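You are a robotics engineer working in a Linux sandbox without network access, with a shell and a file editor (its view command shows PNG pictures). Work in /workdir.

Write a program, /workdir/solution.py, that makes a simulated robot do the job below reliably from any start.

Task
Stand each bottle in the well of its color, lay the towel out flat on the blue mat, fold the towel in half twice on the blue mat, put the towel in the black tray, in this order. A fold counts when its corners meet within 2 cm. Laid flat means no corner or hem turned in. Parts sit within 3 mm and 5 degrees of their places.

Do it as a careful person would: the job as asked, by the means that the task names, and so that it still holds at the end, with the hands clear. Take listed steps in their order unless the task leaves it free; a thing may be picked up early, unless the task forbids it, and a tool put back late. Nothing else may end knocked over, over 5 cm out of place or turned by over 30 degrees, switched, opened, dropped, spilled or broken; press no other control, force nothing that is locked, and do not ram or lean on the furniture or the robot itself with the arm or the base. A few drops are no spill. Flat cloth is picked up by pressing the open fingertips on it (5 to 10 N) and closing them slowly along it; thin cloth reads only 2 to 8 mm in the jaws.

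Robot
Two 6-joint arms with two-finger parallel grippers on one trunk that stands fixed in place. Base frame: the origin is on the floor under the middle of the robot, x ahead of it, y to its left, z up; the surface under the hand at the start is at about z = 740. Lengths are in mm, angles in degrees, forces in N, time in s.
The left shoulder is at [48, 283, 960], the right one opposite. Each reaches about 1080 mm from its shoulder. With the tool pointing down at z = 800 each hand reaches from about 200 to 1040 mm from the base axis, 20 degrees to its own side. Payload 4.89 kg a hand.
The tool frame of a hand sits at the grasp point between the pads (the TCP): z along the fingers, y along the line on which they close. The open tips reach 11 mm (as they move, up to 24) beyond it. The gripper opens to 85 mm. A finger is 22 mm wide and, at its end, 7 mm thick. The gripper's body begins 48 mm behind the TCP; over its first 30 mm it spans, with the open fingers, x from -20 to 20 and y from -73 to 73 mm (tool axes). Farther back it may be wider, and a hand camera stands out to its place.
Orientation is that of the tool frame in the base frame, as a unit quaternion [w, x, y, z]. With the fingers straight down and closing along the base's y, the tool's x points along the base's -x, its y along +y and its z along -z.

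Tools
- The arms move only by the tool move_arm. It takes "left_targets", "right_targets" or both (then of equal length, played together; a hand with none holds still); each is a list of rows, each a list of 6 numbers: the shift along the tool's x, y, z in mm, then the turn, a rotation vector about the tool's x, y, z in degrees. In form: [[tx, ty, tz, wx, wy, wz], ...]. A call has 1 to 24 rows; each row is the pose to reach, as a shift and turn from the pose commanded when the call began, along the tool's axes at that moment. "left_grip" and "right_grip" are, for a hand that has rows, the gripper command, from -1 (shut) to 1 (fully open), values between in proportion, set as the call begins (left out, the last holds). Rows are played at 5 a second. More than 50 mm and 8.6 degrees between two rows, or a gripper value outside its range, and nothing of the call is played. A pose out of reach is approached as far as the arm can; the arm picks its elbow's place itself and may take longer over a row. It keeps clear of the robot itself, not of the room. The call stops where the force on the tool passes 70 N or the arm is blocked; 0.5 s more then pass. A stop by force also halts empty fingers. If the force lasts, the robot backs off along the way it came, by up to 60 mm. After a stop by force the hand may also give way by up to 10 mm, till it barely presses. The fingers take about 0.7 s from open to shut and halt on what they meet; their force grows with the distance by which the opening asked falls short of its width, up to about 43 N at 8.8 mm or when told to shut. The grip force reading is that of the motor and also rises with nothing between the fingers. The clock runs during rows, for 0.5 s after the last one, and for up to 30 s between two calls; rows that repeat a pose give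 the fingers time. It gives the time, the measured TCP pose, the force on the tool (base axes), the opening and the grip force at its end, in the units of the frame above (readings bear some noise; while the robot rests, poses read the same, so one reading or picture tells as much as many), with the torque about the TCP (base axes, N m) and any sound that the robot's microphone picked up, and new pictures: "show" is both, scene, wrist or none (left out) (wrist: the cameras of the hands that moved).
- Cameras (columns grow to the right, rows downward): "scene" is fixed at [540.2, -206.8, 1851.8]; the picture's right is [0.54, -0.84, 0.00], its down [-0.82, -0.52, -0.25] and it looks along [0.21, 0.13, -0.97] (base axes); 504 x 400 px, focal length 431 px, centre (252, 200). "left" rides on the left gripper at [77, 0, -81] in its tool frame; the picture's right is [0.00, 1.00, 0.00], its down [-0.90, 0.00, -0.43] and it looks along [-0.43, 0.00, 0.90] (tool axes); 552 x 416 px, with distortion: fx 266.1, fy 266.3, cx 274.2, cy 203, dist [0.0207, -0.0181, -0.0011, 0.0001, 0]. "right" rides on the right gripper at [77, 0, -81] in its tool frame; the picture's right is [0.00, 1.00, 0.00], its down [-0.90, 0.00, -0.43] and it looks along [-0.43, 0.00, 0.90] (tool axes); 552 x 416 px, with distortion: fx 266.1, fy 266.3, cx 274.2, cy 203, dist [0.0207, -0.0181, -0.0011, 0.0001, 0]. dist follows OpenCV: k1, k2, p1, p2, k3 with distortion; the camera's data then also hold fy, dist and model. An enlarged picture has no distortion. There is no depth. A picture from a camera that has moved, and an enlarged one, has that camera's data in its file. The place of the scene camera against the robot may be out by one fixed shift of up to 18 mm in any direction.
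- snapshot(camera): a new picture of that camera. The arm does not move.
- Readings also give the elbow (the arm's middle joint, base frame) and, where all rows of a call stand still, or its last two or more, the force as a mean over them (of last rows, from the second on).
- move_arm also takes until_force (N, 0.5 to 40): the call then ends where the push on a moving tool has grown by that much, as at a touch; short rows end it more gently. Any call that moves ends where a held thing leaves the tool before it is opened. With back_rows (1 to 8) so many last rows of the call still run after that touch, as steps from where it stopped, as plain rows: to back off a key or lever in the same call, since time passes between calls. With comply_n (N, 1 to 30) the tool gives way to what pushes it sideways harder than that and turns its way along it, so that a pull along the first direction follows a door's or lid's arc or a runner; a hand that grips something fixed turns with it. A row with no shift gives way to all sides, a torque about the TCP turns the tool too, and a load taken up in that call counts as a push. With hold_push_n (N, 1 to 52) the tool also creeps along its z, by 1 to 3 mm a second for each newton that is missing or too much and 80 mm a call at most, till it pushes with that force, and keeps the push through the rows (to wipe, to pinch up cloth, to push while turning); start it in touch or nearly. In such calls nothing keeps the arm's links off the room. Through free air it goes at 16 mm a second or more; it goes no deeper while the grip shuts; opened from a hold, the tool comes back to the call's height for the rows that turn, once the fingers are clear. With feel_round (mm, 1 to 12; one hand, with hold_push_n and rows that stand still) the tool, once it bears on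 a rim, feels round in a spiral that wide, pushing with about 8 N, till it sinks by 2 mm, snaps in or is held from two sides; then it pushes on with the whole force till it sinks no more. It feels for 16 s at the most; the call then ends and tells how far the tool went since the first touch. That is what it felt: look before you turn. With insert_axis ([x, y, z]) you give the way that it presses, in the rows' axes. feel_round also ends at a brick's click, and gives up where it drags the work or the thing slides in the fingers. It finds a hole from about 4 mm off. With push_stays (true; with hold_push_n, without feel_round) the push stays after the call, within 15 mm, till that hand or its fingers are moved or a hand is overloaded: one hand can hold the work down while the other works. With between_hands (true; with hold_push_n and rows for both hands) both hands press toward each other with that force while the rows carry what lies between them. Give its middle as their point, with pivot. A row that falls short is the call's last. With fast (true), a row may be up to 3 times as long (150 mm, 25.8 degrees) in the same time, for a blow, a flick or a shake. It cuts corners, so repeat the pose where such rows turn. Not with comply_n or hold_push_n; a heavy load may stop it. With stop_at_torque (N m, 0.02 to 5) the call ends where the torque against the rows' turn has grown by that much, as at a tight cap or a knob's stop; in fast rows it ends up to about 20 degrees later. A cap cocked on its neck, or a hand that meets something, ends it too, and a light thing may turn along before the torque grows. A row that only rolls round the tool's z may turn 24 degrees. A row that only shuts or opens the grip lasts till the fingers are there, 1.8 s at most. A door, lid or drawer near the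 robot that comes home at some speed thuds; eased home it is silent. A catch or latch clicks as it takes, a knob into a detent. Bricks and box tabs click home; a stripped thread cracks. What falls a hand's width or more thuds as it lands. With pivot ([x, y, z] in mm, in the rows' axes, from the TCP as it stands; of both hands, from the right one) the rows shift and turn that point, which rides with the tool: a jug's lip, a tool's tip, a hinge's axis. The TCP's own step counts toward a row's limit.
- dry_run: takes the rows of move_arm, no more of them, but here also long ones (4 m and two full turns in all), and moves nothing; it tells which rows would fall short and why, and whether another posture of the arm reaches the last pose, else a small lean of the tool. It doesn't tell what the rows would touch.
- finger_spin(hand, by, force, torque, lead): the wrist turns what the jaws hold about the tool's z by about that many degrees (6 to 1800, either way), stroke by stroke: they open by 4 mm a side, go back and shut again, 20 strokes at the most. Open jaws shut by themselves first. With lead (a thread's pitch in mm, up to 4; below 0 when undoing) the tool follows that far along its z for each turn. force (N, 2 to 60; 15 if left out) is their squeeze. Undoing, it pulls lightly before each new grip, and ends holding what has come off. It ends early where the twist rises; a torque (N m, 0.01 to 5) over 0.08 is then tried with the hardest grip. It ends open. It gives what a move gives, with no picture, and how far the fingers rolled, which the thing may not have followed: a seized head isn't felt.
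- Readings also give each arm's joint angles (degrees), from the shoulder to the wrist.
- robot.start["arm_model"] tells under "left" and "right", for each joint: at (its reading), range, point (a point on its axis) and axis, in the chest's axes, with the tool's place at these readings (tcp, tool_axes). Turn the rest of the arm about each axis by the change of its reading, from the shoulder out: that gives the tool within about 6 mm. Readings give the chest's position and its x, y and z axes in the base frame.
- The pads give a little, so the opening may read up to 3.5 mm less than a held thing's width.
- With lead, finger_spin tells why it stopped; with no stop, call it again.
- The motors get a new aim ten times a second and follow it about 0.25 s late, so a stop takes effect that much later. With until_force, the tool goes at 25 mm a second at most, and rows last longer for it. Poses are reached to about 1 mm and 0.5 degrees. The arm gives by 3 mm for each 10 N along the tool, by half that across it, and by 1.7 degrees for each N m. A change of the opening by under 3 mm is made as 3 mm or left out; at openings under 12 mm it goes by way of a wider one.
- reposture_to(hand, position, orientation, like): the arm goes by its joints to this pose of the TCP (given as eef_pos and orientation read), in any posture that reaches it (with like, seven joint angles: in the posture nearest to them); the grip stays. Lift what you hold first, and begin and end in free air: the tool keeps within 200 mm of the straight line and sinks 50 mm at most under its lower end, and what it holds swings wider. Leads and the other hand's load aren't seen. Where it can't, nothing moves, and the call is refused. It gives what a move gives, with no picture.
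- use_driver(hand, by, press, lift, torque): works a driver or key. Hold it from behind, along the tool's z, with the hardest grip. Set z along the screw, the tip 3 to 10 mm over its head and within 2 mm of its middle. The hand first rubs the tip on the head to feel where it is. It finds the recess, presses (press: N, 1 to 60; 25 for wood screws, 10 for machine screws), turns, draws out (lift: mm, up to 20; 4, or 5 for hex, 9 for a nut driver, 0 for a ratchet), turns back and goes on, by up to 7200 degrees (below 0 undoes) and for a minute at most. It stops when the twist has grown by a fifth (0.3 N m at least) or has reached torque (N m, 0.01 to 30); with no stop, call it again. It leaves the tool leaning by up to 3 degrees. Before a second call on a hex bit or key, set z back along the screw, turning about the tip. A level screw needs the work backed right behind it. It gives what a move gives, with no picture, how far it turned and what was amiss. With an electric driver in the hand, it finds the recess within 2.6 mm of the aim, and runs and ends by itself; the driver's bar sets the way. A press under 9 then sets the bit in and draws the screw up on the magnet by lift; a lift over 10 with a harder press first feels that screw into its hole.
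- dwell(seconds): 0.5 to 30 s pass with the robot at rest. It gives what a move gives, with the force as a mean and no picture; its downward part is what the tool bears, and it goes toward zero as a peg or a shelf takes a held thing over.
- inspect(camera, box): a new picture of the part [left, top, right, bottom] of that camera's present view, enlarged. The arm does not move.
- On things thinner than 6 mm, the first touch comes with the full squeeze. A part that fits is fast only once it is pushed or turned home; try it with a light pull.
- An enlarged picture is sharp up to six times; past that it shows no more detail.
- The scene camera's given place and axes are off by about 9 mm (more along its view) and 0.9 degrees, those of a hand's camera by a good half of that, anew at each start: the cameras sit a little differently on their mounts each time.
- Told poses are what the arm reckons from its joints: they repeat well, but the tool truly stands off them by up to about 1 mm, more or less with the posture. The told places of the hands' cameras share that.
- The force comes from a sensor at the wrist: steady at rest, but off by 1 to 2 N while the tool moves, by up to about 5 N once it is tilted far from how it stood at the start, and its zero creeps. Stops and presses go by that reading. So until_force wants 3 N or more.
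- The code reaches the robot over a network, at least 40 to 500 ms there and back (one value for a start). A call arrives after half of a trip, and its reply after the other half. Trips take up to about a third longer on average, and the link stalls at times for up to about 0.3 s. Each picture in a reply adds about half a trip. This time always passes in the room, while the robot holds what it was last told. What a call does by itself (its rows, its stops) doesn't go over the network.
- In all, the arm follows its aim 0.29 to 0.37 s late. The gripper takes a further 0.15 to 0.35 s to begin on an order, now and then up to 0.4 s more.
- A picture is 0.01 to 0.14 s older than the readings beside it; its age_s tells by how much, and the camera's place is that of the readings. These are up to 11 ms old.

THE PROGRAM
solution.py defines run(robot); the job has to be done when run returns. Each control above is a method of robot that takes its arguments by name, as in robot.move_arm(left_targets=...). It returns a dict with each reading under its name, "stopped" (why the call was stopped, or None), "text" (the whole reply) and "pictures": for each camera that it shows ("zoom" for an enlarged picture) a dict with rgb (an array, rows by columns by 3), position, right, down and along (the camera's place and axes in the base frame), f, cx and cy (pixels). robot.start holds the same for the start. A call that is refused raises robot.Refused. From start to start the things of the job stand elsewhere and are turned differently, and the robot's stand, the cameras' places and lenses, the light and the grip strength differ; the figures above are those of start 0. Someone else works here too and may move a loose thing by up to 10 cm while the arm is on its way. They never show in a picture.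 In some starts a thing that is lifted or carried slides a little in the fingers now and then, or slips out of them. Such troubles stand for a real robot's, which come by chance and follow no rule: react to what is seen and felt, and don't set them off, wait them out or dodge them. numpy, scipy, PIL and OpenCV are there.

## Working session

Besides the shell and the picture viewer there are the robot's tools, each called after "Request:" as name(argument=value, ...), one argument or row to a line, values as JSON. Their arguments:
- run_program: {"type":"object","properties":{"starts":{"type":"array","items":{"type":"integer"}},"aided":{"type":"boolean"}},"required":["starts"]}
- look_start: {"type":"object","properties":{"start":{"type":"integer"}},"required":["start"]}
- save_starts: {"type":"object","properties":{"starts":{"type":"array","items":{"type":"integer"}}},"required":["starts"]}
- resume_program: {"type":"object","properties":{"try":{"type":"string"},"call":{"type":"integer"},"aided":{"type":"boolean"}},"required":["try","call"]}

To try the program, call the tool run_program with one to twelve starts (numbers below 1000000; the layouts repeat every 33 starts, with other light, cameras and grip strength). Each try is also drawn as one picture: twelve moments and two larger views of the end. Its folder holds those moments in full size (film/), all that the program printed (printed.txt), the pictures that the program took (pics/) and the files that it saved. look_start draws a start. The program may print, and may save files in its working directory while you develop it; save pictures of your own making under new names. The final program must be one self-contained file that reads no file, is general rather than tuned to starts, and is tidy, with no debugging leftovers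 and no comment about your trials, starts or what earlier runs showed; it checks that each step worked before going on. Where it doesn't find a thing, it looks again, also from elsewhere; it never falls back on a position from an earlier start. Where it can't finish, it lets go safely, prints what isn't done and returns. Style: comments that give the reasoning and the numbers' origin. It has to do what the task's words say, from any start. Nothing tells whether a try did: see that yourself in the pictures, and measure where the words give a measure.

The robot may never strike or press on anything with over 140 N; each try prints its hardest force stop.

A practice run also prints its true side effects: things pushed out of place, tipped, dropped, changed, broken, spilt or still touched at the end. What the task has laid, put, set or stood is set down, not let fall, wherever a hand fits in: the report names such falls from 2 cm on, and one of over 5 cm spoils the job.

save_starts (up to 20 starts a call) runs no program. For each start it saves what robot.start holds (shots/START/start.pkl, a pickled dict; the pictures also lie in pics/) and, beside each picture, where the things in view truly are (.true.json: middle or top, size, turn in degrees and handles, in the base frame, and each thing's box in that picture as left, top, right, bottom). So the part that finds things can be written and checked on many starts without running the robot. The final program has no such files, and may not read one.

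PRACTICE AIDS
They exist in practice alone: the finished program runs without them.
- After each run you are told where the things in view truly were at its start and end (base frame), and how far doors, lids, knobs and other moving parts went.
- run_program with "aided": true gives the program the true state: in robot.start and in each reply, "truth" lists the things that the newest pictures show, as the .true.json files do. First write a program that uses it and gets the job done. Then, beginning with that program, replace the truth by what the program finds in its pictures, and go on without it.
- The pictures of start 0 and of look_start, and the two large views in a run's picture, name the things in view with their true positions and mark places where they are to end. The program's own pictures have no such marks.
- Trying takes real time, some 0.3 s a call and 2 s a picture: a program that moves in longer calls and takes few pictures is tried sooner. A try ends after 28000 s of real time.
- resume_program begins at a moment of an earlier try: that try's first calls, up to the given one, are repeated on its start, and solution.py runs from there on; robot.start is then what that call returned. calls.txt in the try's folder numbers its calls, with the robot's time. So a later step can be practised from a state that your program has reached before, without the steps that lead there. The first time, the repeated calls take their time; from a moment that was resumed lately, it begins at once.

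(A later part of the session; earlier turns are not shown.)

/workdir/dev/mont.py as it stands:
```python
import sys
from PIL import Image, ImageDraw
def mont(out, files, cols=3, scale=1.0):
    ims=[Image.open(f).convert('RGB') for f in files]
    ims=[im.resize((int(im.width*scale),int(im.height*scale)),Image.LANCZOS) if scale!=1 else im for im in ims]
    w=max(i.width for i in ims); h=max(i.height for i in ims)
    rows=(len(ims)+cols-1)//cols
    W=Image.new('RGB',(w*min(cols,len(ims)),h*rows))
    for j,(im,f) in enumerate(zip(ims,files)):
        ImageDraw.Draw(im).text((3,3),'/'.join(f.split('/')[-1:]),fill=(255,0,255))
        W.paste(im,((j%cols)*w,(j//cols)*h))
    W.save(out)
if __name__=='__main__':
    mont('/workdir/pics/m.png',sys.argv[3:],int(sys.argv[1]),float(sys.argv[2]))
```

Request:
run_program(
  starts=[0,1,6,7,15,16],
  aided=true,
)

```text
start 0: the program ran to its end; ended at 27 s after 8 calls; force stops 0; side effects: none; picture: runs/005_start0/film.png
truly, at the start (base frame, mm): color wheel caddy middle [679.0, -420.0, 758.0], turned 174.0 degrees; white squeeze bottle middle [763.0, 25.0, 798.0], turned 161.0 degrees; red squeeze bottle middle [891.0, -103.0, 798.0], turned -124.0 degrees; orange squeeze bottle middle [690.0, -121.0, 798.0], turned 110.0 degrees; yellow squeeze bottle middle [929.0, 96.0, 798.0], turned 71.0 degrees; green squeeze bottle middle [799.0, 85.0, 798.0], turned 108.0 degrees; blue squeeze bottle middle [785.0, -202.0, 798.0], turned -51.0 degrees; purple squeeze bottle middle [769.0, -78.0, 798.0], turned 33.0 degrees; towel middle [829.0, 377.0, 761.0], its own corners [[791.0, 335.0, 741.0], [929.0, 346.0, 754.0], [869.0, 404.0, 753.0], [686.0, 426.0, 741.0]], 27% lying open; blue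 mat top [815.0, -15.0, 742.0], turned -90.0 degrees; linen tray top [910.0, -429.0, 744.0], turned -101.0 degrees
truly, at the end (base frame, mm): color wheel caddy middle [679.0, -420.0, 758.0], turned 174.0 degrees; white squeeze bottle middle [763.0, 25.0, 798.0], turned 161.0 degrees; red squeeze bottle middle [891.0, -103.0, 798.0], turned -124.0 degrees; orange squeeze bottle middle [690.0, -121.0, 798.0], turned 110.0 degrees; yellow squeeze bottle middle [929.0, 96.0, 798.0], turned 71.0 degrees; green squeeze bottle middle [799.0, 85.0, 798.0], turned 108.0 degrees; blue squeeze bottle middle [785.0, -202.0, 798.0], turned -51.0 degrees; purple squeeze bottle middle [769.0, -78.0, 798.0], turned 33.0 degrees; towel middle [829.0, 377.0, 761.0], its own corners [[791.0, 335.0, 741.0], [929.0, 346.0, 754.0], [869.0, 404.0, 753.0], [686.0, 426.0, 741.0]], 27% lying open; blue mat top [815.0, -15.0, 742.0], turned -90.0 degrees; linen tray top [910.0, -429.0, 744.0], turned -101.0 degrees; black tray middle [910.0, -429.0, 752.0], turned -101.0 degrees; leaflet middle [1180.0, 8.0, 873.0], turned -82.0 degrees
[2.3s real 4]  stop=None L [ 754.7   95.5 1099.9] F[ 0.   0.  -0.9] w85.3 g0.0 R [ 679.4 -419.8 1020. ] F[0.  0.4 0.4] w85.3 g0.1
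[5.9s real 9]  stop=None L [ 755.5   94.8 1000.2] F[-0.3  0.7  0.2] w85.3 g0.0 R [ 679.6 -419.8  899.6] F[-0.2  0.3  0.4] w85.3 g0.0
[10.0s real 15]  stop=None L [755.4  94.6 919.7] F[ 0.   0.7 -0.5] w85.3 g0.1 R [ 678.9 -420.1  900.4] F[0.1 0.  0.3] w85.3 g0.1
[14.1s real 20]  stop=None L [754.9  95.6 999.8] F[-0.4  0.6 -0.8] w85.3 g0.1 R [ 679.1 -419.9  900.4] F[-0.4  0.2  0.3] w85.3 g0.1
[18.4s real 26]  stop=None L [430.4 450.3 999.7] F[0.4 0.3 0.1] w85.3 g0.0 R [ 429.7 -450.2  999.6] F[0.2 0.3 0.2] w85.3 g0.1
[22.2s real 31]  stop=None L [430.6 450.1 999.8] F[0.  0.2 0.3] w85.3 g0.1 R [ 688.3 -120.4  892.4] F[-0.1 -0.2  0.4] w85.3 g0.1
[24.3s real 34]  stop=None L [430.7 450.  999.8] F[-0.3 -0.5  0. ] w85.3 g0.0 R [ 785.5 -202.6  896.7] F[-0.4  0.1  0.2] w85.3 g0.0
[26.4s real 37]  stop=None L [430.5 450.2 999.8] F[ 0.1  0.4 -0.5] w85.3 g0.0 R [768.8 -77.4 894.5] F[ 0.4 -0.2 -0.1] w85.3 g0.2

start 1: the program ran to its end; ended at 23 s after 8 calls; force stops 0; side effects: none; picture: runs/005_start1/film.png
truly, at the start (base frame, mm): color wheel caddy middle [723.0, -368.0, 758.0], turned 89.0 degrees; white squeeze bottle middle [771.0, 6.0, 798.0], turned -98.0 degrees; red squeeze bottle middle [864.0, -176.0, 798.0], turned -167.0 degrees; orange squeeze bottle middle [879.0, 90.0, 798.0], turned -173.0 degrees; yellow squeeze bottle middle [725.0, -118.0, 798.0], turned -20.0 degrees; green squeeze bottle middle [675.0, -195.0, 798.0], turned -89.0 degrees; blue squeeze bottle middle [861.0, -99.0, 798.0], turned -84.0 degrees; purple squeeze bottle middle [785.0, -135.0, 798.0], turned 167.0 degrees; towel middle [798.0, 367.0, 760.0], its own corners [[776.0, 340.0, 741.0], [904.0, 348.0, 751.0], [845.0, 394.0, 756.0], [673.0, 427.0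, 741.0]], 27% lying open; blue mat top [815.0, -15.0, 742.0], turned -90.0 degrees; linen tray top [944.0, -385.0, 744.0], turned -87.0 degrees
truly, at the end (base frame, mm): color wheel caddy middle [723.0, -368.0, 758.0], turned 89.0 degrees; white squeeze bottle middle [771.0, 6.0, 798.0], turned -98.0 degrees; red squeeze bottle middle [864.0, -176.0, 798.0], turned -167.0 degrees; orange squeeze bottle middle [879.0, 90.0, 798.0], turned -173.0 degrees; yellow squeeze bottle middle [725.0, -118.0, 798.0], turned -20.0 degrees; green squeeze bottle middle [675.0, -195.0, 798.0], turned -89.0 degrees; blue squeeze bottle middle [861.0, -99.0, 798.0], turned -84.0 degrees; purple squeeze bottle middle [785.0, -135.0, 798.0], turned 167.0 degrees; towel middle [798.0, 367.0, 760.0], its own corners [[776.0, 340.0, 741.0], [904.0, 348.0, 751.0], [845.0, 394.0, 756.0], [673.0, 427.0, 741.0]], 27% lying open; blue mat top [815.0, -15.0, 742.0], turned -90.0 degrees; linen tray top [944.0, -385.0, 744.0], turned -87.0 degrees; black tray middle [944.0, -385.0, 752.0], turned -87.0 degrees; leaflet middle [1182.0, -141.0, 873.0], turned -91.0 degrees
[2.3s real 5]  stop=None L [ 754.7   95.  1099.5] F[0.2 0.4 0. ] w85.1 g0.1 R [ 723.3 -367.7 1020.3] F[-0.2 -0.3  0.3] w85.1 g0.1
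[5.8s real 9]  stop=None L [ 755.1   94.8 1000.6] F[0.2 0.2 0.3] w85.1 g0.0 R [ 723.3 -368.4  899.8] F[ 0.  -0.2 -0.1] w85.1 g0.1
[9.4s real 15]  stop=None L [755.2  94.9 919.8] F[ 0.5 -0.1  0.4] w85.1 g0.1 R [ 722.7 -367.6  899.8] F[-0.2 -0.3  0.1] w85.1 g0.2
[13.0s real 20]  stop=None L [ 754.7   95.  1000.4] F[ 0.3  0.  -0.8] w85.1 g0.0 R [ 723.2 -368.2  900.3] F[-0.4 -0.5  0.4] w85.1 g0.1
[16.8s real 26]  stop=None L [ 430.1  450.4 1000. ] F[ 0.3 -0.1  0. ] w85.1 g0.0 R [ 429.6 -448.   999. ] F[0.3 0.  0.2] w85.1 g0.1
[19.9s real 30]  stop=None L [ 430.2  450.6 1000. ] F[ 0.3 -0.4  0.1] w85.1 g0.0 R [ 675.8 -195.7  896.4] F[-0.4 -0.7  0.2] w85.1 g0.0
[21.7s real 33]  stop=None L [ 430.2  450.6 1000. ] F[ 0.2 -0.1 -0.1] w85.1 g0.0 R [ 724.5 -118.3  895.3] F[-0.3 -0.5 -0.2] w85.1 g0.0
[23.3s real 35]  stop=None L [ 430.3  450.4 1000. ] F[ 0.3 -0.1  0. ] w85.1 g0.0 R [ 785.7 -135.   894.9] F[-0.5  0.  -0.3] w85.1 g0.0

start 6: the program ran to its end; ended at 27 s after 8 calls; force stops 0; side effects: none; picture: runs/005_start6/film.png
truly, at the start (base frame, mm): color wheel caddy middle [690.0, -405.0, 758.0], turned 20.0 degrees; white squeeze bottle middle [710.0, 31.0, 798.0], turned -84.0 degrees; red squeeze bottle middle [873.0, -92.0, 798.0], turned -60.0 degrees; orange squeeze bottle middle [803.0, -39.0, 798.0], turned 178.0 degrees; yellow squeeze bottle middle [661.0, -163.0, 798.0], turned -113.0 degrees; green squeeze bottle middle [782.0, -185.0, 798.0], turned 141.0 degrees; blue squeeze bottle middle [910.0, -33.0, 798.0], turned -14.0 degrees; purple squeeze bottle middle [907.0, 31.0, 798.0], turned 125.0 degrees; towel middle [850.0, 327.0, 759.0], its own corners [[832.0, 312.0, 746.0], [934.0, 236.0, 760.0], [895.0, 340.0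, 762.0], [785.0, 448.0, 741.0]], 28% lying open; blue mat top [815.0, -15.0, 742.0], turned -90.0 degrees; linen tray top [927.0, -408.0, 744.0], turned -86.0 degrees; black tray middle [927.0, -408.0, 752.0], turned -86.0 degrees
truly, at the end (base frame, mm): color wheel caddy middle [690.0, -405.0, 758.0], turned 20.0 degrees; white squeeze bottle middle [710.0, 31.0, 798.0], turned -84.0 degrees; red squeeze bottle middle [873.0, -92.0, 798.0], turned -60.0 degrees; orange squeeze bottle middle [803.0, -39.0, 798.0], turned 178.0 degrees; yellow squeeze bottle middle [661.0, -163.0, 798.0], turned -113.0 degrees; green squeeze bottle middle [782.0, -185.0, 798.0], turned 141.0 degrees; blue squeeze bottle middle [910.0, -33.0, 798.0], turned -14.0 degrees; purple squeeze bottle middle [907.0, 31.0, 798.0], turned 125.0 degrees; towel middle [850.0, 327.0, 759.0], its own corners [[832.0, 312.0, 746.0], [934.0, 236.0, 760.0], [895.0, 340.0, 762.0], [785.0, 448.0, 741.0]], 28% lying open; blue mat top [815.0, -15.0, 742.0], turned -90.0 degrees; linen tray top [927.0, -408.0, 744.0], turned -86.0 degrees; leaflet middle [1137.0, 53.0, 873.0], turned -85.0 degrees
[2.2s real 4]  stop=None L [ 754.7   95.1 1099.3] F[-0.3 -0.5 -0.1] w85.1 g0.0 R [ 690.4 -404.7 1020. ] F[ 0.4  0.2 -0.1] w85.1 g0.1
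[6.0s real 9]  stop=None L [ 756.    95.2 1000.4] F[ 0.2 -0.6 -0.1] w85.1 g0.0 R [ 690.  -404.8  899.7] F[-0.2 -0.1 -0.1] w85.1 g0.0
[10.1s real 15]  stop=None L [755.1  94.5 920.2] F[-0.1  0.   0.1] w85.1 g0.1 R [ 690.  -404.8  900.7] F[ 0.1 -0.2  0.1] w85.1 g0.1
[14.1s real 21]  stop=None L [ 754.7   96.1 1000.3] F[-0.1 -0.1 -0.1] w85.1 g0.0 R [ 690.  -405.2  899.6] F[ 0.1  0.2 -0.1] w85.1 g0.0
[18.4s real 27]  stop=None L [430.5 450.2 998.4] F[-0.1 -0.5 -0.1] w85.1 g0.0 R [ 429.9 -450.  1000.5] F[ 0.4 -0.2  0.5] w85.1 g0.0
[22.0s real 31]  stop=None L [430.8 450.3 998.5] F[ 0.4 -0.4 -0.3] w85.1 g0.0 R [ 660.1 -162.6  894.2] F[-0.3 -0.7  0.3] w85.1 g0.0
[24.1s real 35]  stop=None L [430.9 450.2 998.5] F[ 0.1 -0.1  0. ] w85.1 g0.0 R [ 782.  -184.9  895.1] F[-0.2 -0.5  0.2] w85.1 g0.0
[26.8s real 38]  stop=None L [430.7 450.  998.6] F[-0.3 -0.1  0.4] w85.1 g0.0 R [710.2  31.  896.3] F[-0.4 -0.7 -0.3] w85.1 g0.1

start 7: the program ran to its end; ended at 24 s after 8 calls; force stops 0; side effects: none; picture: runs/005_start7/film.png
truly, at the start (base frame, mm): color wheel caddy middle [698.0, -274.0, 758.0], turned 5.0 degrees; white squeeze bottle middle [829.0, -21.0, 798.0], turned -14.0 degrees; red squeeze bottle middle [792.0, 219.0, 798.0], turned -25.0 degrees; orange squeeze bottle middle [881.0, 89.0, 798.0], turned -19.0 degrees; yellow squeeze bottle middle [742.0, -77.0, 798.0], turned 162.0 degrees; green squeeze bottle middle [715.0, 33.0, 798.0], turned -51.0 degrees; blue squeeze bottle middle [897.0, -123.0, 798.0], turned -82.0 degrees; purple squeeze bottle middle [898.0, 180.0, 798.0], turned 145.0 degrees; towel middle [839.0, 439.0, 760.0], its own corners [[813.0, 428.0, 741.0], [897.0, 342.0, 753.0], [871.0, 454.0, 755.0], [743.0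, 556.0, 741.0]], 27% lying open; blue mat top [815.0, 35.0, 742.0], turned -90.0 degrees; linen tray top [928.0, -374.0, 744.0], turned -80.0 degrees
truly, at the end (base frame, mm): color wheel caddy middle [698.0, -274.0, 758.0], turned 5.0 degrees; white squeeze bottle middle [829.0, -21.0, 798.0], turned -14.0 degrees; red squeeze bottle middle [792.0, 219.0, 798.0], turned -25.0 degrees; orange squeeze bottle middle [881.0, 89.0, 798.0], turned -19.0 degrees; yellow squeeze bottle middle [742.0, -77.0, 798.0], turned 162.0 degrees; green squeeze bottle middle [715.0, 33.0, 798.0], turned -51.0 degrees; blue squeeze bottle middle [897.0, -123.0, 798.0], turned -82.0 degrees; purple squeeze bottle middle [898.0, 180.0, 798.0], turned 145.0 degrees; towel middle [839.0, 439.0, 760.0], its own corners [[813.0, 428.0, 741.0], [897.0, 342.0, 753.0], [871.0, 454.0, 755.0], [743.0, 556.0, 741.0]], 27% lying open; blue mat top [815.0, 35.0, 742.0], turned -90.0 degrees; linen tray top [928.0, -374.0, 744.0], turned -80.0 degrees; leaflet middle [1203.0, -105.0, 873.0], turned -90.0 degrees; black tray middle [928.0, -374.0, 752.0], turned -80.0 degrees
[2.3s real 4]  stop=None L [ 754.8  145.  1099.3] F[-0.1 -0.2  0. ] w85.1 g0.1 R [ 698.2 -273.9 1020.1] F[ 0.  -0.3 -0.2] w85.1 g0.0
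[5.7s real 9]  stop=None L [ 755.4  145.5 1000.3] F[-0.3 -0.2  0.6] w85.1 g0.0 R [ 697.6 -274.2  899.9] F[-0.1 -0.3  0.6] w85.1 g0.0
[9.3s real 15]  stop=None L [754.7 144.7 920.4] F[0.3 0.2 0.2] w85.1 g0.0 R [ 697.7 -274.2  900.2] F[ 0.3  0.  -0.3] w85.1 g0.1
[12.8s real 20]  stop=None L [ 754.3  144.5 1000. ] F[-0.3 -0.2 -0.3] w85.1 g0.1 R [ 698.1 -274.2  899.9] F[ 0.3 -0.5 -0.7] w85.1 g0.1
[16.6s real 26]  stop=None L [429.7 450.1 998.5] F[-0.3 -0.5 -0.4] w85.1 g0.0 R [ 430.8 -449.8 1000.5] F[ 0.2  0.1 -0.1] w85.1 g0.0
[20.3s real 31]  stop=None L [429.9 450.1 998.5] F[-0.2 -0.1  0.3] w85.1 g0.1 R [742.3 -77.5 893.9] F[ 0.  -0.4 -0.3] w85.1 g0.1
[22.1s real 33]  stop=None L [429.8 450.  998.6] F[-0.3 -0.3  0.4] w85.1 g0.0 R [714.8  32.8 895.7] F[ 0.2  0.1 -0.5] w85.1 g0.0
[23.8s real 36]  stop=None L [429.9 450.  998.5] F[ 0.1 -0.4  0.3] w85.1 g0.0 R [829.  -21.1 894.5] F[ 0.4 -0.2 -0.3] w85.1 g0.2

start 15: the program ran to its end; ended at 26 s after 8 calls; force stops 0; side effects: none; picture: runs/005_start15/film.png
truly, at the start (base frame, mm): color wheel caddy middle [689.0, -491.0, 758.0], turned -17.0 degrees; white squeeze bottle middle [935.0, 58.0, 798.0], turned -138.0 degrees; red squeeze bottle middle [748.0, -98.0, 798.0], turned 79.0 degrees; orange squeeze bottle middle [776.0, -244.0, 798.0], turned 31.0 degrees; yellow squeeze bottle middle [937.0, -70.0, 798.0], turned -105.0 degrees; green squeeze bottle middle [755.0, -33.0, 798.0], turned 124.0 degrees; blue squeeze bottle middle [841.0, -158.0, 798.0], turned 6.0 degrees; purple squeeze bottle middle [704.0, -219.0, 798.0], turned -121.0 degrees; towel middle [793.0, 231.0, 761.0], its own corners [[757.0, 220.0, 741.0], [837.0, 129.0, 758.0], [813.0, 228.0, 781.0], [686.0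, 361.0, 741.0]], 27% lying open; blue mat top [815.0, -115.0, 742.0], turned -90.0 degrees; linen tray top [929.0, -516.0, 744.0], turned -98.0 degrees
truly, at the end (base frame, mm): color wheel caddy middle [689.0, -491.0, 758.0], turned -17.0 degrees; white squeeze bottle middle [935.0, 58.0, 798.0], turned -138.0 degrees; red squeeze bottle middle [748.0, -98.0, 798.0], turned 79.0 degrees; orange squeeze bottle middle [776.0, -244.0, 798.0], turned 31.0 degrees; yellow squeeze bottle middle [937.0, -70.0, 798.0], turned -105.0 degrees; green squeeze bottle middle [755.0, -33.0, 798.0], turned 124.0 degrees; blue squeeze bottle middle [841.0, -158.0, 798.0], turned 6.0 degrees; purple squeeze bottle middle [704.0, -219.0, 798.0], turned -121.0 degrees; towel middle [793.0, 231.0, 761.0], its own corners [[757.0, 220.0, 741.0], [837.0, 129.0, 758.0], [813.0, 228.0, 781.0], [686.0, 361.0, 741.0]], 27% lying open; blue mat top [815.0, -115.0, 742.0], turned -90.0 degrees; linen tray top [929.0, -516.0, 744.0], turned -98.0 degrees; leaflet middle [1138.0, -60.0, 873.0], turned -92.0 degrees
[2.4s real 4]  stop=None L [ 755.3   -5.1 1100. ] F[-0.2  0.1  0.4] w85.1 g0.1 R [ 688.9 -490.6 1019.9] F[-0.5 -0.3  0.4] w85.1 g0.0
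[6.2s real 10]  stop=None L [754.8  -5.  999.9] F[ 0.  -0.2  0.6] w85.1 g0.1 R [ 689.4 -491.2  900.2] F[-0.3  0.1  0.4] w85.1 g0.0
[10.2s real 15]  stop=None L [754.9  -4.2 919.9] F[-0.3 -0.2  0. ] w85.1 g0.1 R [ 689.2 -491.2  900.2] F[-0.5 -0.1  0.7] w85.1 g0.0
[14.1s real 21]  stop=None L [ 755.3   -5.6 1000.1] F[-0.1  0.5  0.1] w85.1 g0.1 R [ 688.6 -490.5  899.9] F[0.  0.2 0.3] w85.1 g0.2
[18.3s real 27]  stop=None L [428.1 448.6 999.2] F[-0.2 -0.2  0.3] w85.1 g0.0 R [ 430.1 -451.3 1000.1] F[ 0.7 -0.4 -0.1] w85.1 g0.1
[21.8s real 31]  stop=None L [428.4 448.6 999.3] F[-0.2  0.1  0. ] w85.1 g0.1 R [ 703.3 -219.   895.3] F[-0.4 -0.2  1.6] w85.1 g0.1
[23.6s real 34]  stop=None L [428.4 448.6 999.3] F[ 0.1  0.2 -0.4] w85.1 g0.0 R [ 776.1 -243.7  895.5] F[-0.3  1.   1. ] w85.1 g0.1
[25.9s real 38]  stop=None L [428.2 448.7 999.3] F[-0.3  0.6  0. ] w85.1 g0.0 R [747.3 -98.  894.8] F[ 0.4 -0.2  0.4] w85.1 g0.0

start 16: the program ran to its end; ended at 29 s after 8 calls; force stops 0; side effects: none; picture: runs/005_start16/film.png
truly, at the start (base frame, mm): color wheel caddy middle [729.0, -442.0, 758.0], turned -90.0 degrees; white squeeze bottle middle [996.0, -112.0, 798.0], turned 75.0 degrees; red squeeze bottle middle [828.0, -176.0, 798.0], turned -143.0 degrees; orange squeeze bottle middle [994.0, -16.0, 798.0], turned 44.0 degrees; yellow squeeze bottle middle [826.0, -254.0, 798.0], turned -26.0 degrees; green squeeze bottle middle [866.0, -10.0, 798.0], turned 103.0 degrees; blue squeeze bottle middle [736.0, -224.0, 798.0], turned 85.0 degrees; purple squeeze bottle middle [801.0, -33.0, 798.0], turned -113.0 degrees; towel middle [834.0, 264.0, 761.0], its own corners [[810.0, 246.0, 741.0], [941.0, 220.0, 749.0], [877.0, 280.0, 756.0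], [722.0, 354.0, 741.0]], 28% lying open; blue mat top [865.0, -115.0, 742.0], turned -90.0 degrees; linen tray top [939.0, -528.0, 744.0], turned -90.0 degrees; black tray middle [939.0, -528.0, 752.0], turned -90.0 degrees
truly, at the end (base frame, mm): color wheel caddy middle [729.0, -442.0, 758.0], turned -90.0 degrees; white squeeze bottle middle [996.0, -112.0, 798.0], turned 75.0 degrees; red squeeze bottle middle [828.0, -176.0, 798.0], turned -143.0 degrees; orange squeeze bottle middle [994.0, -16.0, 798.0], turned 44.0 degrees; yellow squeeze bottle middle [826.0, -254.0, 798.0], turned -26.0 degrees; green squeeze bottle middle [866.0, -10.0, 798.0], turned 103.0 degrees; blue squeeze bottle middle [736.0, -224.0, 798.0], turned 85.0 degrees; purple squeeze bottle middle [801.0, -33.0, 798.0], turned -113.0 degrees; towel middle [834.0, 264.0, 761.0], its own corners [[810.0, 246.0, 741.0], [941.0, 220.0, 749.0], [877.0, 280.0, 756.0], [722.0, 354.0, 741.0]], 28% lying open; blue mat top [865.0, -115.0, 742.0], turned -90.0 degrees; linen tray top [939.0, -528.0, 744.0], turned -90.0 degrees; leaflet middle [1205.0, -104.0, 873.0], turned -86.0 degrees; black tray middle [939.0, -528.0, 752.0], turned -90.0 degrees
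[2.6s real 5]  stop=None L [ 787.5    5.1 1093.1] F[0.2 0.2 0.2] w85.3 g0.1 R [ 728.9 -441.8 1019.8] F[-0.5  0.1 -0.4] w85.3 g0.0
[6.5s real 10]  stop=None L [805.2  -4.4 999.9] F[0.8 0.2 0.6] w85.3 g0.0 R [ 729.2 -442.   899.5] F[-0.3  0.2  0.3] w85.3 g0.1
[10.8s real 16]  stop=None L [804.9  -4.6 920.4] F[0.5 0.8 0.7] w85.3 g0.0 R [ 728.9 -441.8  900. ] F[-1.1  0.2  0.3] w85.3 g0.1
[15.1s real 21]  stop=None L [804.9  -4.8 999.7] F[-0.4  0.2  0.5] w85.3 g0.1 R [ 729.1 -442.3  900.5] F[-0.2  0.5  0.1] w85.3 g0.0
[19.8s real 28]  stop=None L [428.9 449.7 998.8] F[0.4 0.4 0.4] w85.3 g0.0 R [ 430.1 -450.9  999.6] F[-0.6  0.5 -0.1] w85.3 g0.0
[23.6s real 32]  stop=None L [429.5 449.3 999.6] F[ 0.5 -0.1  0.1] w85.3 g0.0 R [ 736.2 -223.9  896.4] F[-0.7  0.2 -0.2] w85.3 g0.0
[25.8s real 35]  stop=None L [429.6 449.3 999.6] F[0.4 0.  0.3] w85.3 g0.1 R [ 825.8 -254.4  894.6] F[-1.2 -0.4  0. ] w85.3 g0.0
[28.8s real 39]  stop=None L [429.2 449.7 999.6] F[0.4 0.3 0.1] w85.3 g0.0 R [ 828.1 -175.8  895.1] F[-0.6 -0.4 -0.3] w85.3 g0.0
```

```bash
cd /workdir; ls runs; R=$(ls -d runs/* | tail -1); echo $R; ls $R; python3 dev/mont.py 4 0.9 $(ls $R/pics/*.png | grep -v 000_ | grep -v 00[678]_left)
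```

```text
002_start1
003_start0
004_start0
005_start0
005_start1
005_start15
005_start16
005_start6
005_start7
runs/005_start7
calls.txt
data.pkl
film
film.png
pics
printed.txt
solution.py
```

View /workdir/pics/m.png

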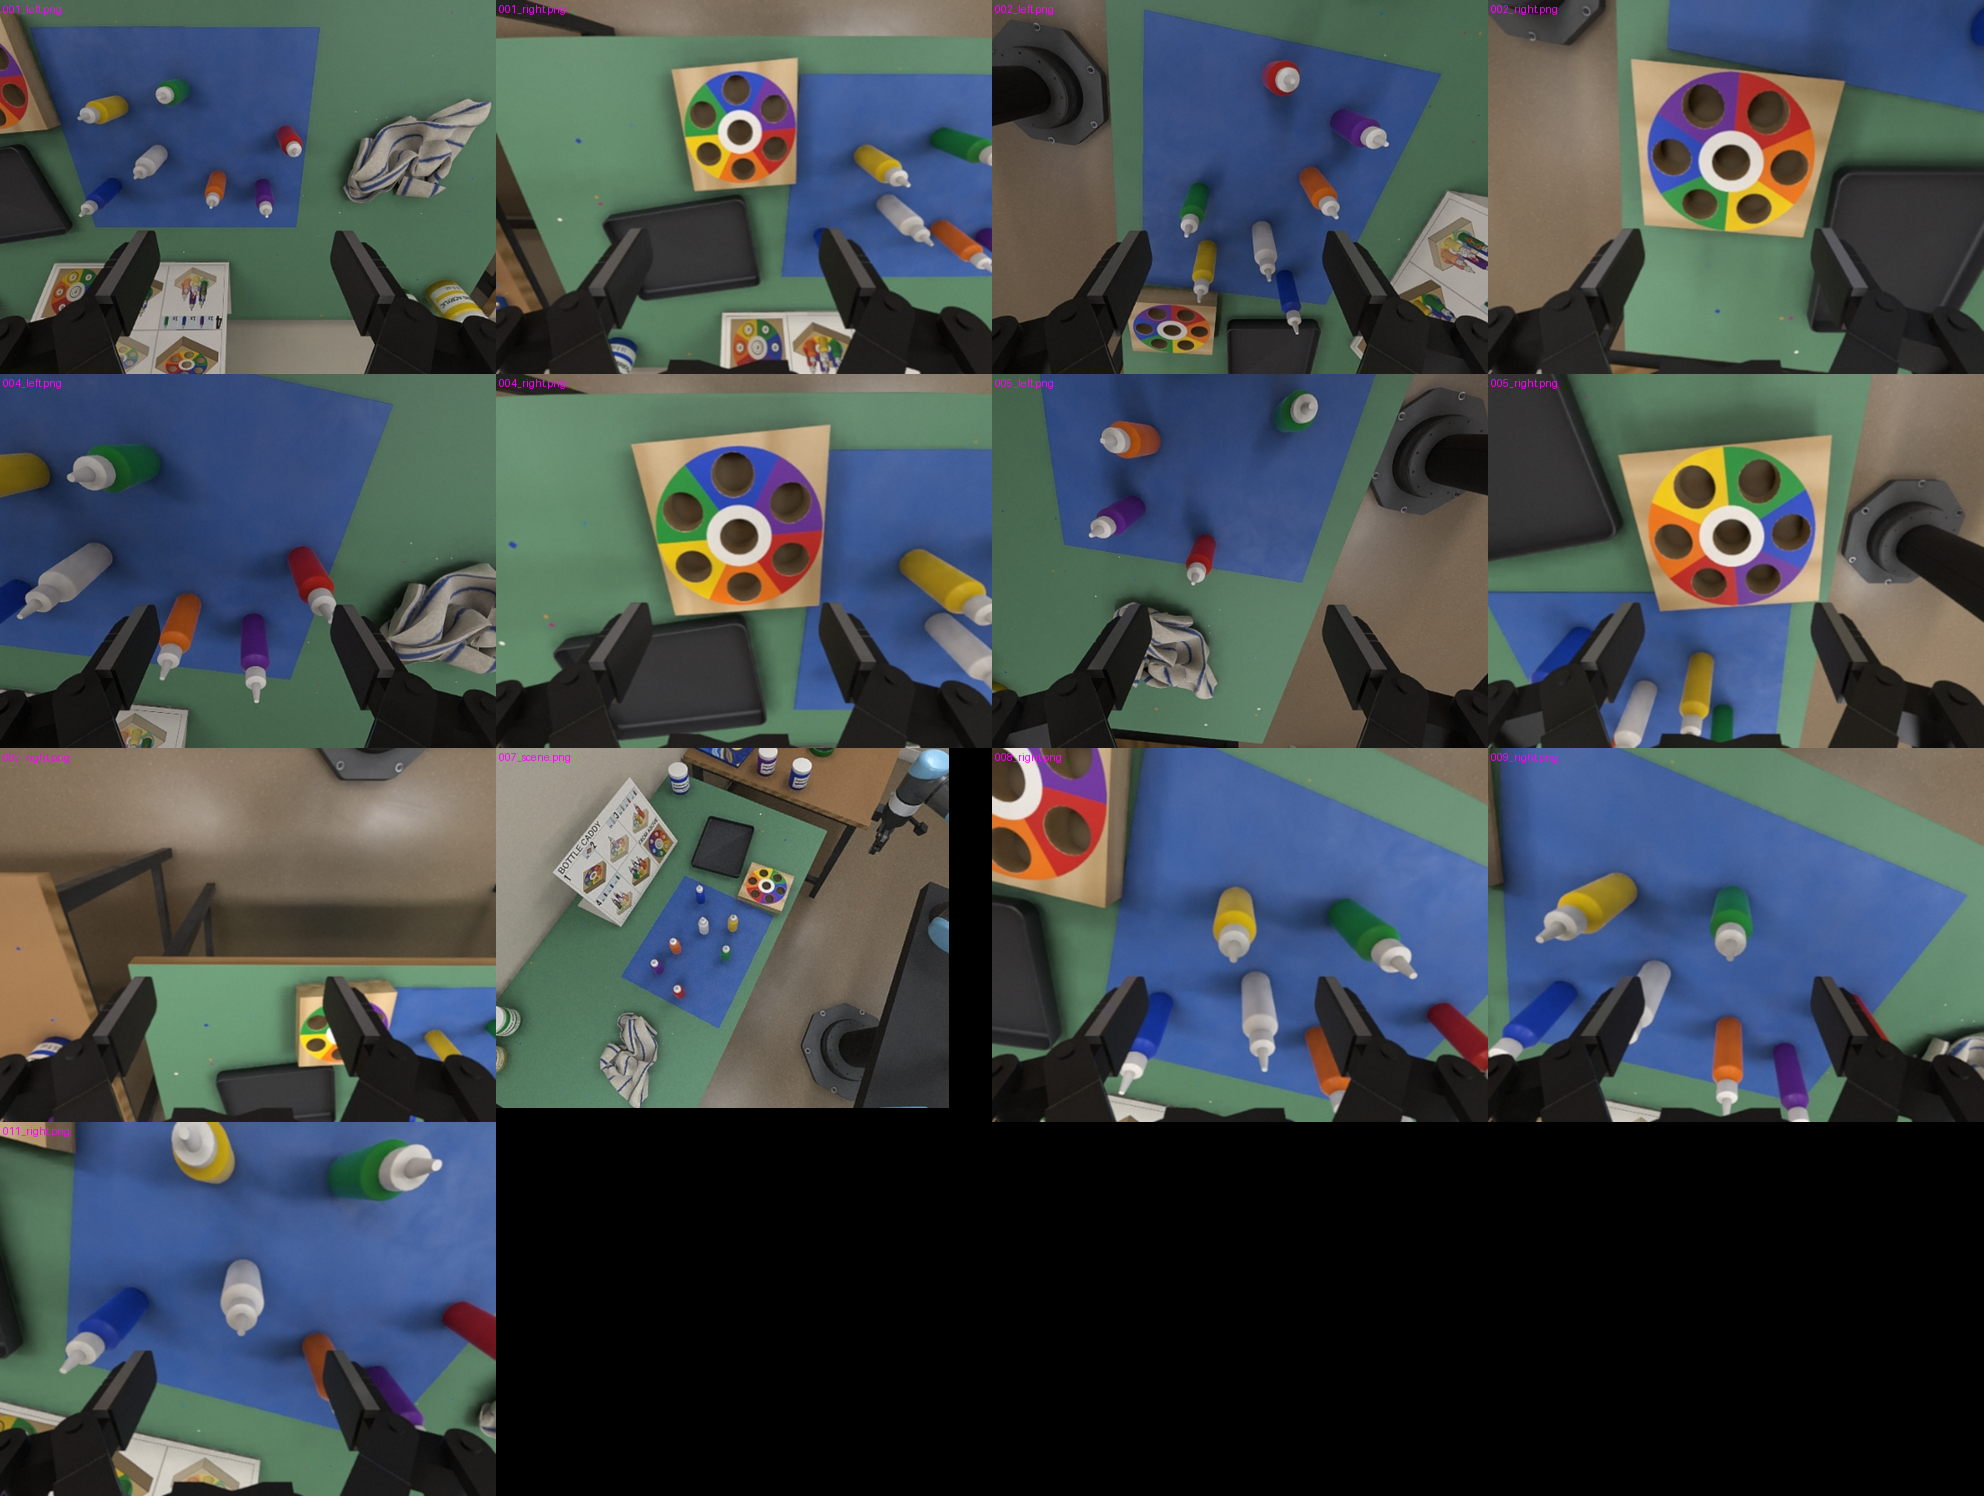

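```bash
cd /workdir && cat > dev/col.py <<'EOF'
import numpy as np, pickle, cv2, json, glob
np.set_printoptions(precision=2,suppress=True,linewidth=220)
def proj(p,P):
    d=np.asarray(P,float)-p['position']; z=d@p['along']; x=d@p['right']/z; y=d@p['down']/z
    if 'dist' in p:
        k1,k2,p1,p2,k3=p['dist']; r2=x*x+y*y; s=1+k1*r2+k2*r2*r2
        x,y=x*s+2*p1*x*y+p2*(r2+2*x*x),y*s+p1*(r2+2*y*y)+2*p2*x*y
    return np.stack([p['f']*x+p['cx'],p.get('fy',p['f'])*y+p['cy']],-1)
def samp(p,P):
    u=proj(p,P).astype(np.float32).reshape(1,-1,2)
    return cv2.remap(p['rgb'],u[...,0],u[...,1],cv2.INTER_LINEAR)[0].astype(float)
rng=np.random.default_rng(0)
if __name__=='__main__':
  for i in range(20):
    s=pickle.load(open(f'shots/{i}/start.pkl','rb'))
    T={t['name']:t for t in json.load(open(f'shots/{i}/pics/000_scene.true.json'))['things']}
    m=np.array(T['blue mat']['top'])
    out=[]
    for c in ('scene','left','right'):
        p=s['pictures'][c]
        hsv=cv2.cvtColor(p['rgb'],cv2.COLOR_RGB2HSV)
        g=(hsv[...,0]>40)&(hsv[...,0]<90)&(hsv[...,1]>40)&(hsv[...,2]>40)
        b=(hsv[...,0]>95)&(hsv[...,0]<125)&(hsv[...,1]>100)&(hsv[...,2]>40)
        out.append((np.median(p['rgb'][g],0).astype(int),np.median(p['rgb'][b],0).astype(int)))
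    print(i,*[f'{a}{b}'.ljust(28) for a,b in out])
EOF
python3 dev/col.py
cat > dev/rect.py <<'EOF'
from col import *
ims=[]
for s in (0,1,6,7,15,16):
    T,out=pickle.load(open(f'/workdir/runs/005_start{s}/data.pkl','rb'))
    c=T['color wheel caddy']; a=np.radians(c['yaw'])
    p=out[3][1]['right']
    g=np.arange(-95,95,0.5); X,Y=np.meshgrid(g,-g)
    P=np.stack([c['centre'][0]+X*np.cos(a)-Y*np.sin(a),c['centre'][1]+X*np.sin(a)+Y*np.cos(a),X*0+776],-1)
    u=proj(p,P).astype(np.float32)
    ims.append(cv2.remap(p['rgb'],u[...,0],u[...,1],cv2.INTER_CUBIC))
cv2.imwrite('/workdir/pics/m.png',np.vstack([np.hstack(ims[:3]),np.hstack(ims[3:])])[...,::-1])
EOF
cd dev && python3 rect.py
```

```text
0 [ 96 132  93][ 64  91 137]   [100 134  94][ 64  88 133]   [102 134  93][ 69  95 142]  
1 [ 76 110  81][ 59  87 137]   [ 93 132  94][ 68 100 154]   [ 88 121  86][ 56  80 125]  
2 [ 79 106  75][ 54  75 115]   [101 133  95][ 65  89 133]   [ 90 121  84][ 60  82 125]  
3 [ 97 137 102][ 65  95 149]   [ 87 127  97][ 57  85 135]   [ 96 141 104][ 57  90 140]  
4 [102 143 105][ 77 109 162]   [ 95 137 100][ 68 101 152]   [107 154 114][ 69 104 162]  
5 [ 92 121  86][ 61  82 125]   [ 90 118  82][ 56  74 109]   [ 85 120  86][ 53  77 121]  
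6 [ 99 126  87][ 67  89 132]   [125 164 121][ 73 100 156]   [118 153 109][ 72  96 145]  
7 [ 81 117  92][ 57  85 144]   [ 74 107  83][ 45  67 114]   [ 96 134 104][ 63  92 152]  
8 [113 154 113][ 80 111 169]   [107 144 103][ 75 101 151]   [120 159 114][ 75 104 159]  
9 [ 98 140 111][ 68 102 166]   [113 156 121][ 77 110 174]   [113 153 116][ 68  97 156]  
10 [ 86 121  90][ 59  86 137]   [ 90 126  94][ 61  87 139]   [ 88 124  91][ 57  84 134]  
11 [ 99 136 100][ 70  97 151]   [104 141 101][ 71  99 151]   [130 165 124][ 73  98 152]  
12 [ 91 121  86][ 59  80 125]   [104 128  86][ 63  80 116]   [103 137 102][ 63  86 139]  
13 [ 92 128  93][ 63  91 141]   [ 96 142 108][ 64 100 162]   [100 151 118][ 66 104 170]  
14 [ 88 125  93][ 60  88 140]   [ 76 106  77][ 50  74 115]   [ 85 123  89][ 57  86 136]  
15 [117 157 105][ 84 118 165]   [129 172 120][ 87 123 178]   [143 171 112][ 94 119 164]  
16 [ 75 106  79][ 51  75 124]   [ 93 133 102][ 59  88 146]   [ 91 130  99][ 64  94 154]  
17 [ 94 128  95][ 65  91 141]   [109 148 109][ 72 102 159]   [101 142 105][ 68  98 155]  
18 [ 97 138 104][ 69 102 159]   [107 150 114][ 68  99 156]   [108 156 118][ 75 114 180]  
19 [112 159 120][ 80 118 187]   [126 162 117][ 85 117 174]   [133 162 115][ 93 120 175]  
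```

View /workdir/pics/m.png

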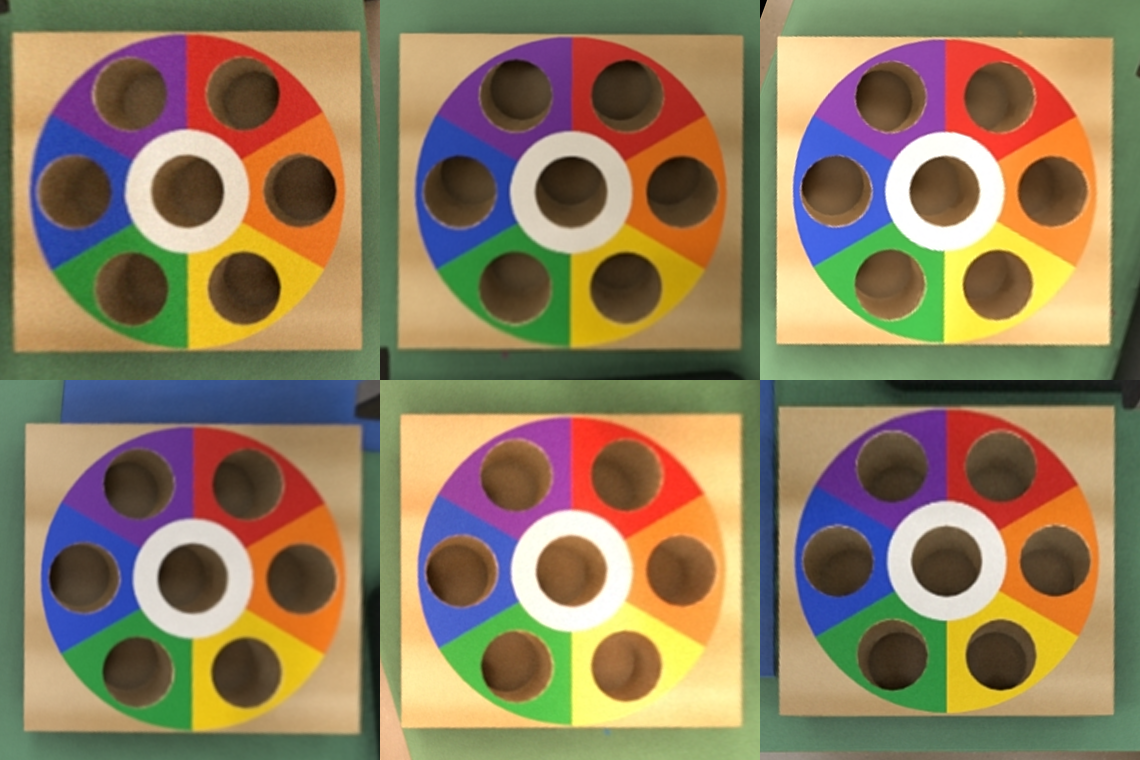

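```bash
cd /workdir && cat > dev/col2.py <<'EOF'
from col import *
import matplotlib
EOF
python3 -c "import matplotlib; print(matplotlib.__version__)"; python3 -c "import skimage" ; python3 -c "import numba"; which gcc g++ cc
cat > dev/col2.py <<'EOF'
from col import *
from collections import defaultdict
D=defaultdict(list)
def bal(p):
    hsv=cv2.cvtColor(p['rgb'],cv2.COLOR_RGB2HSV)
    g=(hsv[...,0]>40)&(hsv[...,0]<90)&(hsv[...,1]>40)&(hsv[...,1]<120)&(hsv[...,2]>40)
    return np.array([96,132,96])/np.median(p['rgb'][g],0)
def add(name,c): D[name].append(np.median(c,0))
def do(p,T,caddy,bott):
    k=bal(p)
    if caddy:
        c=T['color wheel caddy']
        for j,n in enumerate('orange red purple blue green yellow'.split()):
            a=np.radians(c['yaw']+60*j+np.array([-21,21,-22,22])); r=np.array([66,66,62,62])
            add('w_'+n,samp(p,np.c_[c['centre'][0]+r*np.cos(a),c['centre'][1]+r*np.sin(a),r*0+776])*k)
        a=np.arange(8); add('w_white',samp(p,np.c_[c['centre'][0]+24*np.cos(a),c['centre'][1]+24*np.sin(a),a*0+776])*k)
        add('well',samp(p,np.c_[c['centre'][0]+8*np.cos(a),c['centre'][1]+8*np.sin(a),a*0+776])*k)
        a=np.radians(c['yaw']+np.array([42,138,222,318])); add('wood',samp(p,np.c_[c['centre'][0]+98*np.cos(a),c['centre'][1]+98*np.sin(a),a*0+776])*k)
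    if bott:
        for n,t in T.items():
            if 'bottle' in n:
                x,y,_=t['centre']; P=[[x,y,742+h] for h in(15,22,30)]
                u=proj(p,P)
                if (u>5).all() and (u[:,0]<545).all() and (u[:,1]<245).all():
                    add('b_'+n.split()[0],samp(p,P)*k); add('cap',samp(p,[[x,y,742+h] for h in(92,96)])*k)
        m=T['blue mat']['top']; add('mat',samp(p,np.c_[m[0]+rng.uniform(-150,100,50),m[1]+rng.uniform(-150,150,50),np.full(50,742)])*k)
for s in (0,1,6,7,15,16):
    T,out=pickle.load(open(f'/workdir/runs/005_start{s}/data.pkl','rb'))
    for i in (1,2,3,4): do(out[i][1]['right'],T,True,False); do(out[i][1]['left'],T,False,True)
    do(out[5][1]['scene'],T,True,False)
    for i in (6,7,8): do(out[i][1]['right'],T,False,True)
for n,v in sorted(D.items()):
    v=np.array(v); hsv=cv2.cvtColor((v[None]/255).astype(np.float32),cv2.COLOR_RGB2HSV)[0]
    hsv[:,0]=(hsv[:,0]+30)%360-30
    print(n.ljust(9),len(v),np.median(v,0).astype(int),'H',np.percentile(hsv[:,0],[3,10,50,90,97]).astype(int),'S',np.percentile(hsv[:,1],[3,10,50,90,97]),'V',np.percentile(hsv[:,2],[3,50,97]))
EOF
cd dev; python3 col2.py
```

```text
b_blue    14 [ 18  42 117] H [105 223 225 226 226] S [0.38 0.78 0.83 0.87 0.89] V [0.38 0.46 0.65]
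b_green   26 [ 31 103  48] H [ 96 121 130 141 146] S [0.28 0.48 0.7  0.74 0.75] V [0.32 0.4  0.52]
b_orange  19 [165  78  33] H [18 19 20 24 32] S [0.46 0.77 0.79 0.83 0.84] V [0.47 0.65 0.79]
b_purple  25 [ 69  32 103] H [ 28 269 272 276 277] S [0.12 0.57 0.68 0.72 0.73] V [0.31 0.41 0.67]
b_red     19 [127  25  34] H [-7 -6 -4  7 38] S [0.14 0.58 0.8  0.83 0.83] V [0.4  0.5  0.79]
b_white   22 [167 165 157] H [ -5   9  35  68 187] S [0.03 0.04 0.07 0.12 0.14] V [0.53 0.66 0.82]
b_yellow  22 [162 136  26] H [43 44 46 48 55] S [0.64 0.76 0.82 0.9  0.94] V [0.51 0.64 0.85]
cap       147 [172 165 152] H [  0  29  38  71 184] S [0.   0.03 0.12 0.16 0.17] V [0.   0.68 0.92]
mat       42 [ 62  86 130] H [213 215 218 221 222] S [0.45 0.49 0.52 0.54 0.55] V [0.42 0.51 0.58]
w_blue    30 [ 53  80 171] H [ 88 224 227 228 269] S [0.34 0.37 0.69 0.75 0.76] V [0.44 0.67 0.78]
w_green   30 [ 58 150  65] H [ 81 114 124 126 161] S [0.34 0.42 0.61 0.66 0.68] V [0.52 0.59 0.66]
w_orange  30 [204 123  46] H [14 24 26 34 40] S [0.61 0.63 0.78 0.87 0.88] V [0.6  0.8  1.04]
w_purple  30 [112  59 143] H [216 273 278 279 289] S [0.31 0.41 0.59 0.64 0.65] V [0.48 0.56 0.73]
w_red     30 [191  52  42] H [ 2  2  3  6 15] S [0.57 0.68 0.78 0.81 0.81] V [0.6  0.75 0.91]
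w_white   30 [210 214 200] H [ 26  37  51 191 212] S [0.06 0.07 0.13 0.37 0.6 ] V [0.6  0.88 1.04]
w_yellow  30 [208 194  46] H [45 47 49 66 76] S [0.34 0.44 0.79 0.91 0.93] V [0.64 0.87 1.07]
well      30 [74 57 34] H [31 31 33 35 37] S [0.26 0.38 0.53 0.57 0.59] V [0.22 0.29 0.98]
wood      30 [197 173 124] H [34 35 37 53 59] S [0.27 0.3  0.38 0.43 0.43] V [0.61 0.78 0.89]Traceback (most recent call last):
  File "<string>", line 1, in <module>
    import matplotlib; print(matplotlib.__version__)
    ^^^^^^^^^^^^^^^^^
ModuleNotFoundError: No module named 'matplotlib'
Traceback (most recent call last):
  File "<string>", line 1, in <module>
    import skimage
ModuleNotFoundError: No module named 'skimage'
Traceback (most recent call last):
  File "<string>", line 1, in <module>
    import numba
ModuleNotFoundError: No module named 'numba'
which: no gcc in (/usr/local/sbin:/usr/local/bin:/usr/sbin:/usr/bin:/sbin:/bin)
which: no g++ in (/usr/local/sbin:/usr/local/bin:/usr/sbin:/usr/bin:/sbin:/bin)
which: no cc in (/usr/local/sbin:/usr/local/bin:/usr/sbin:/usr/bin:/sbin:/bin)
```

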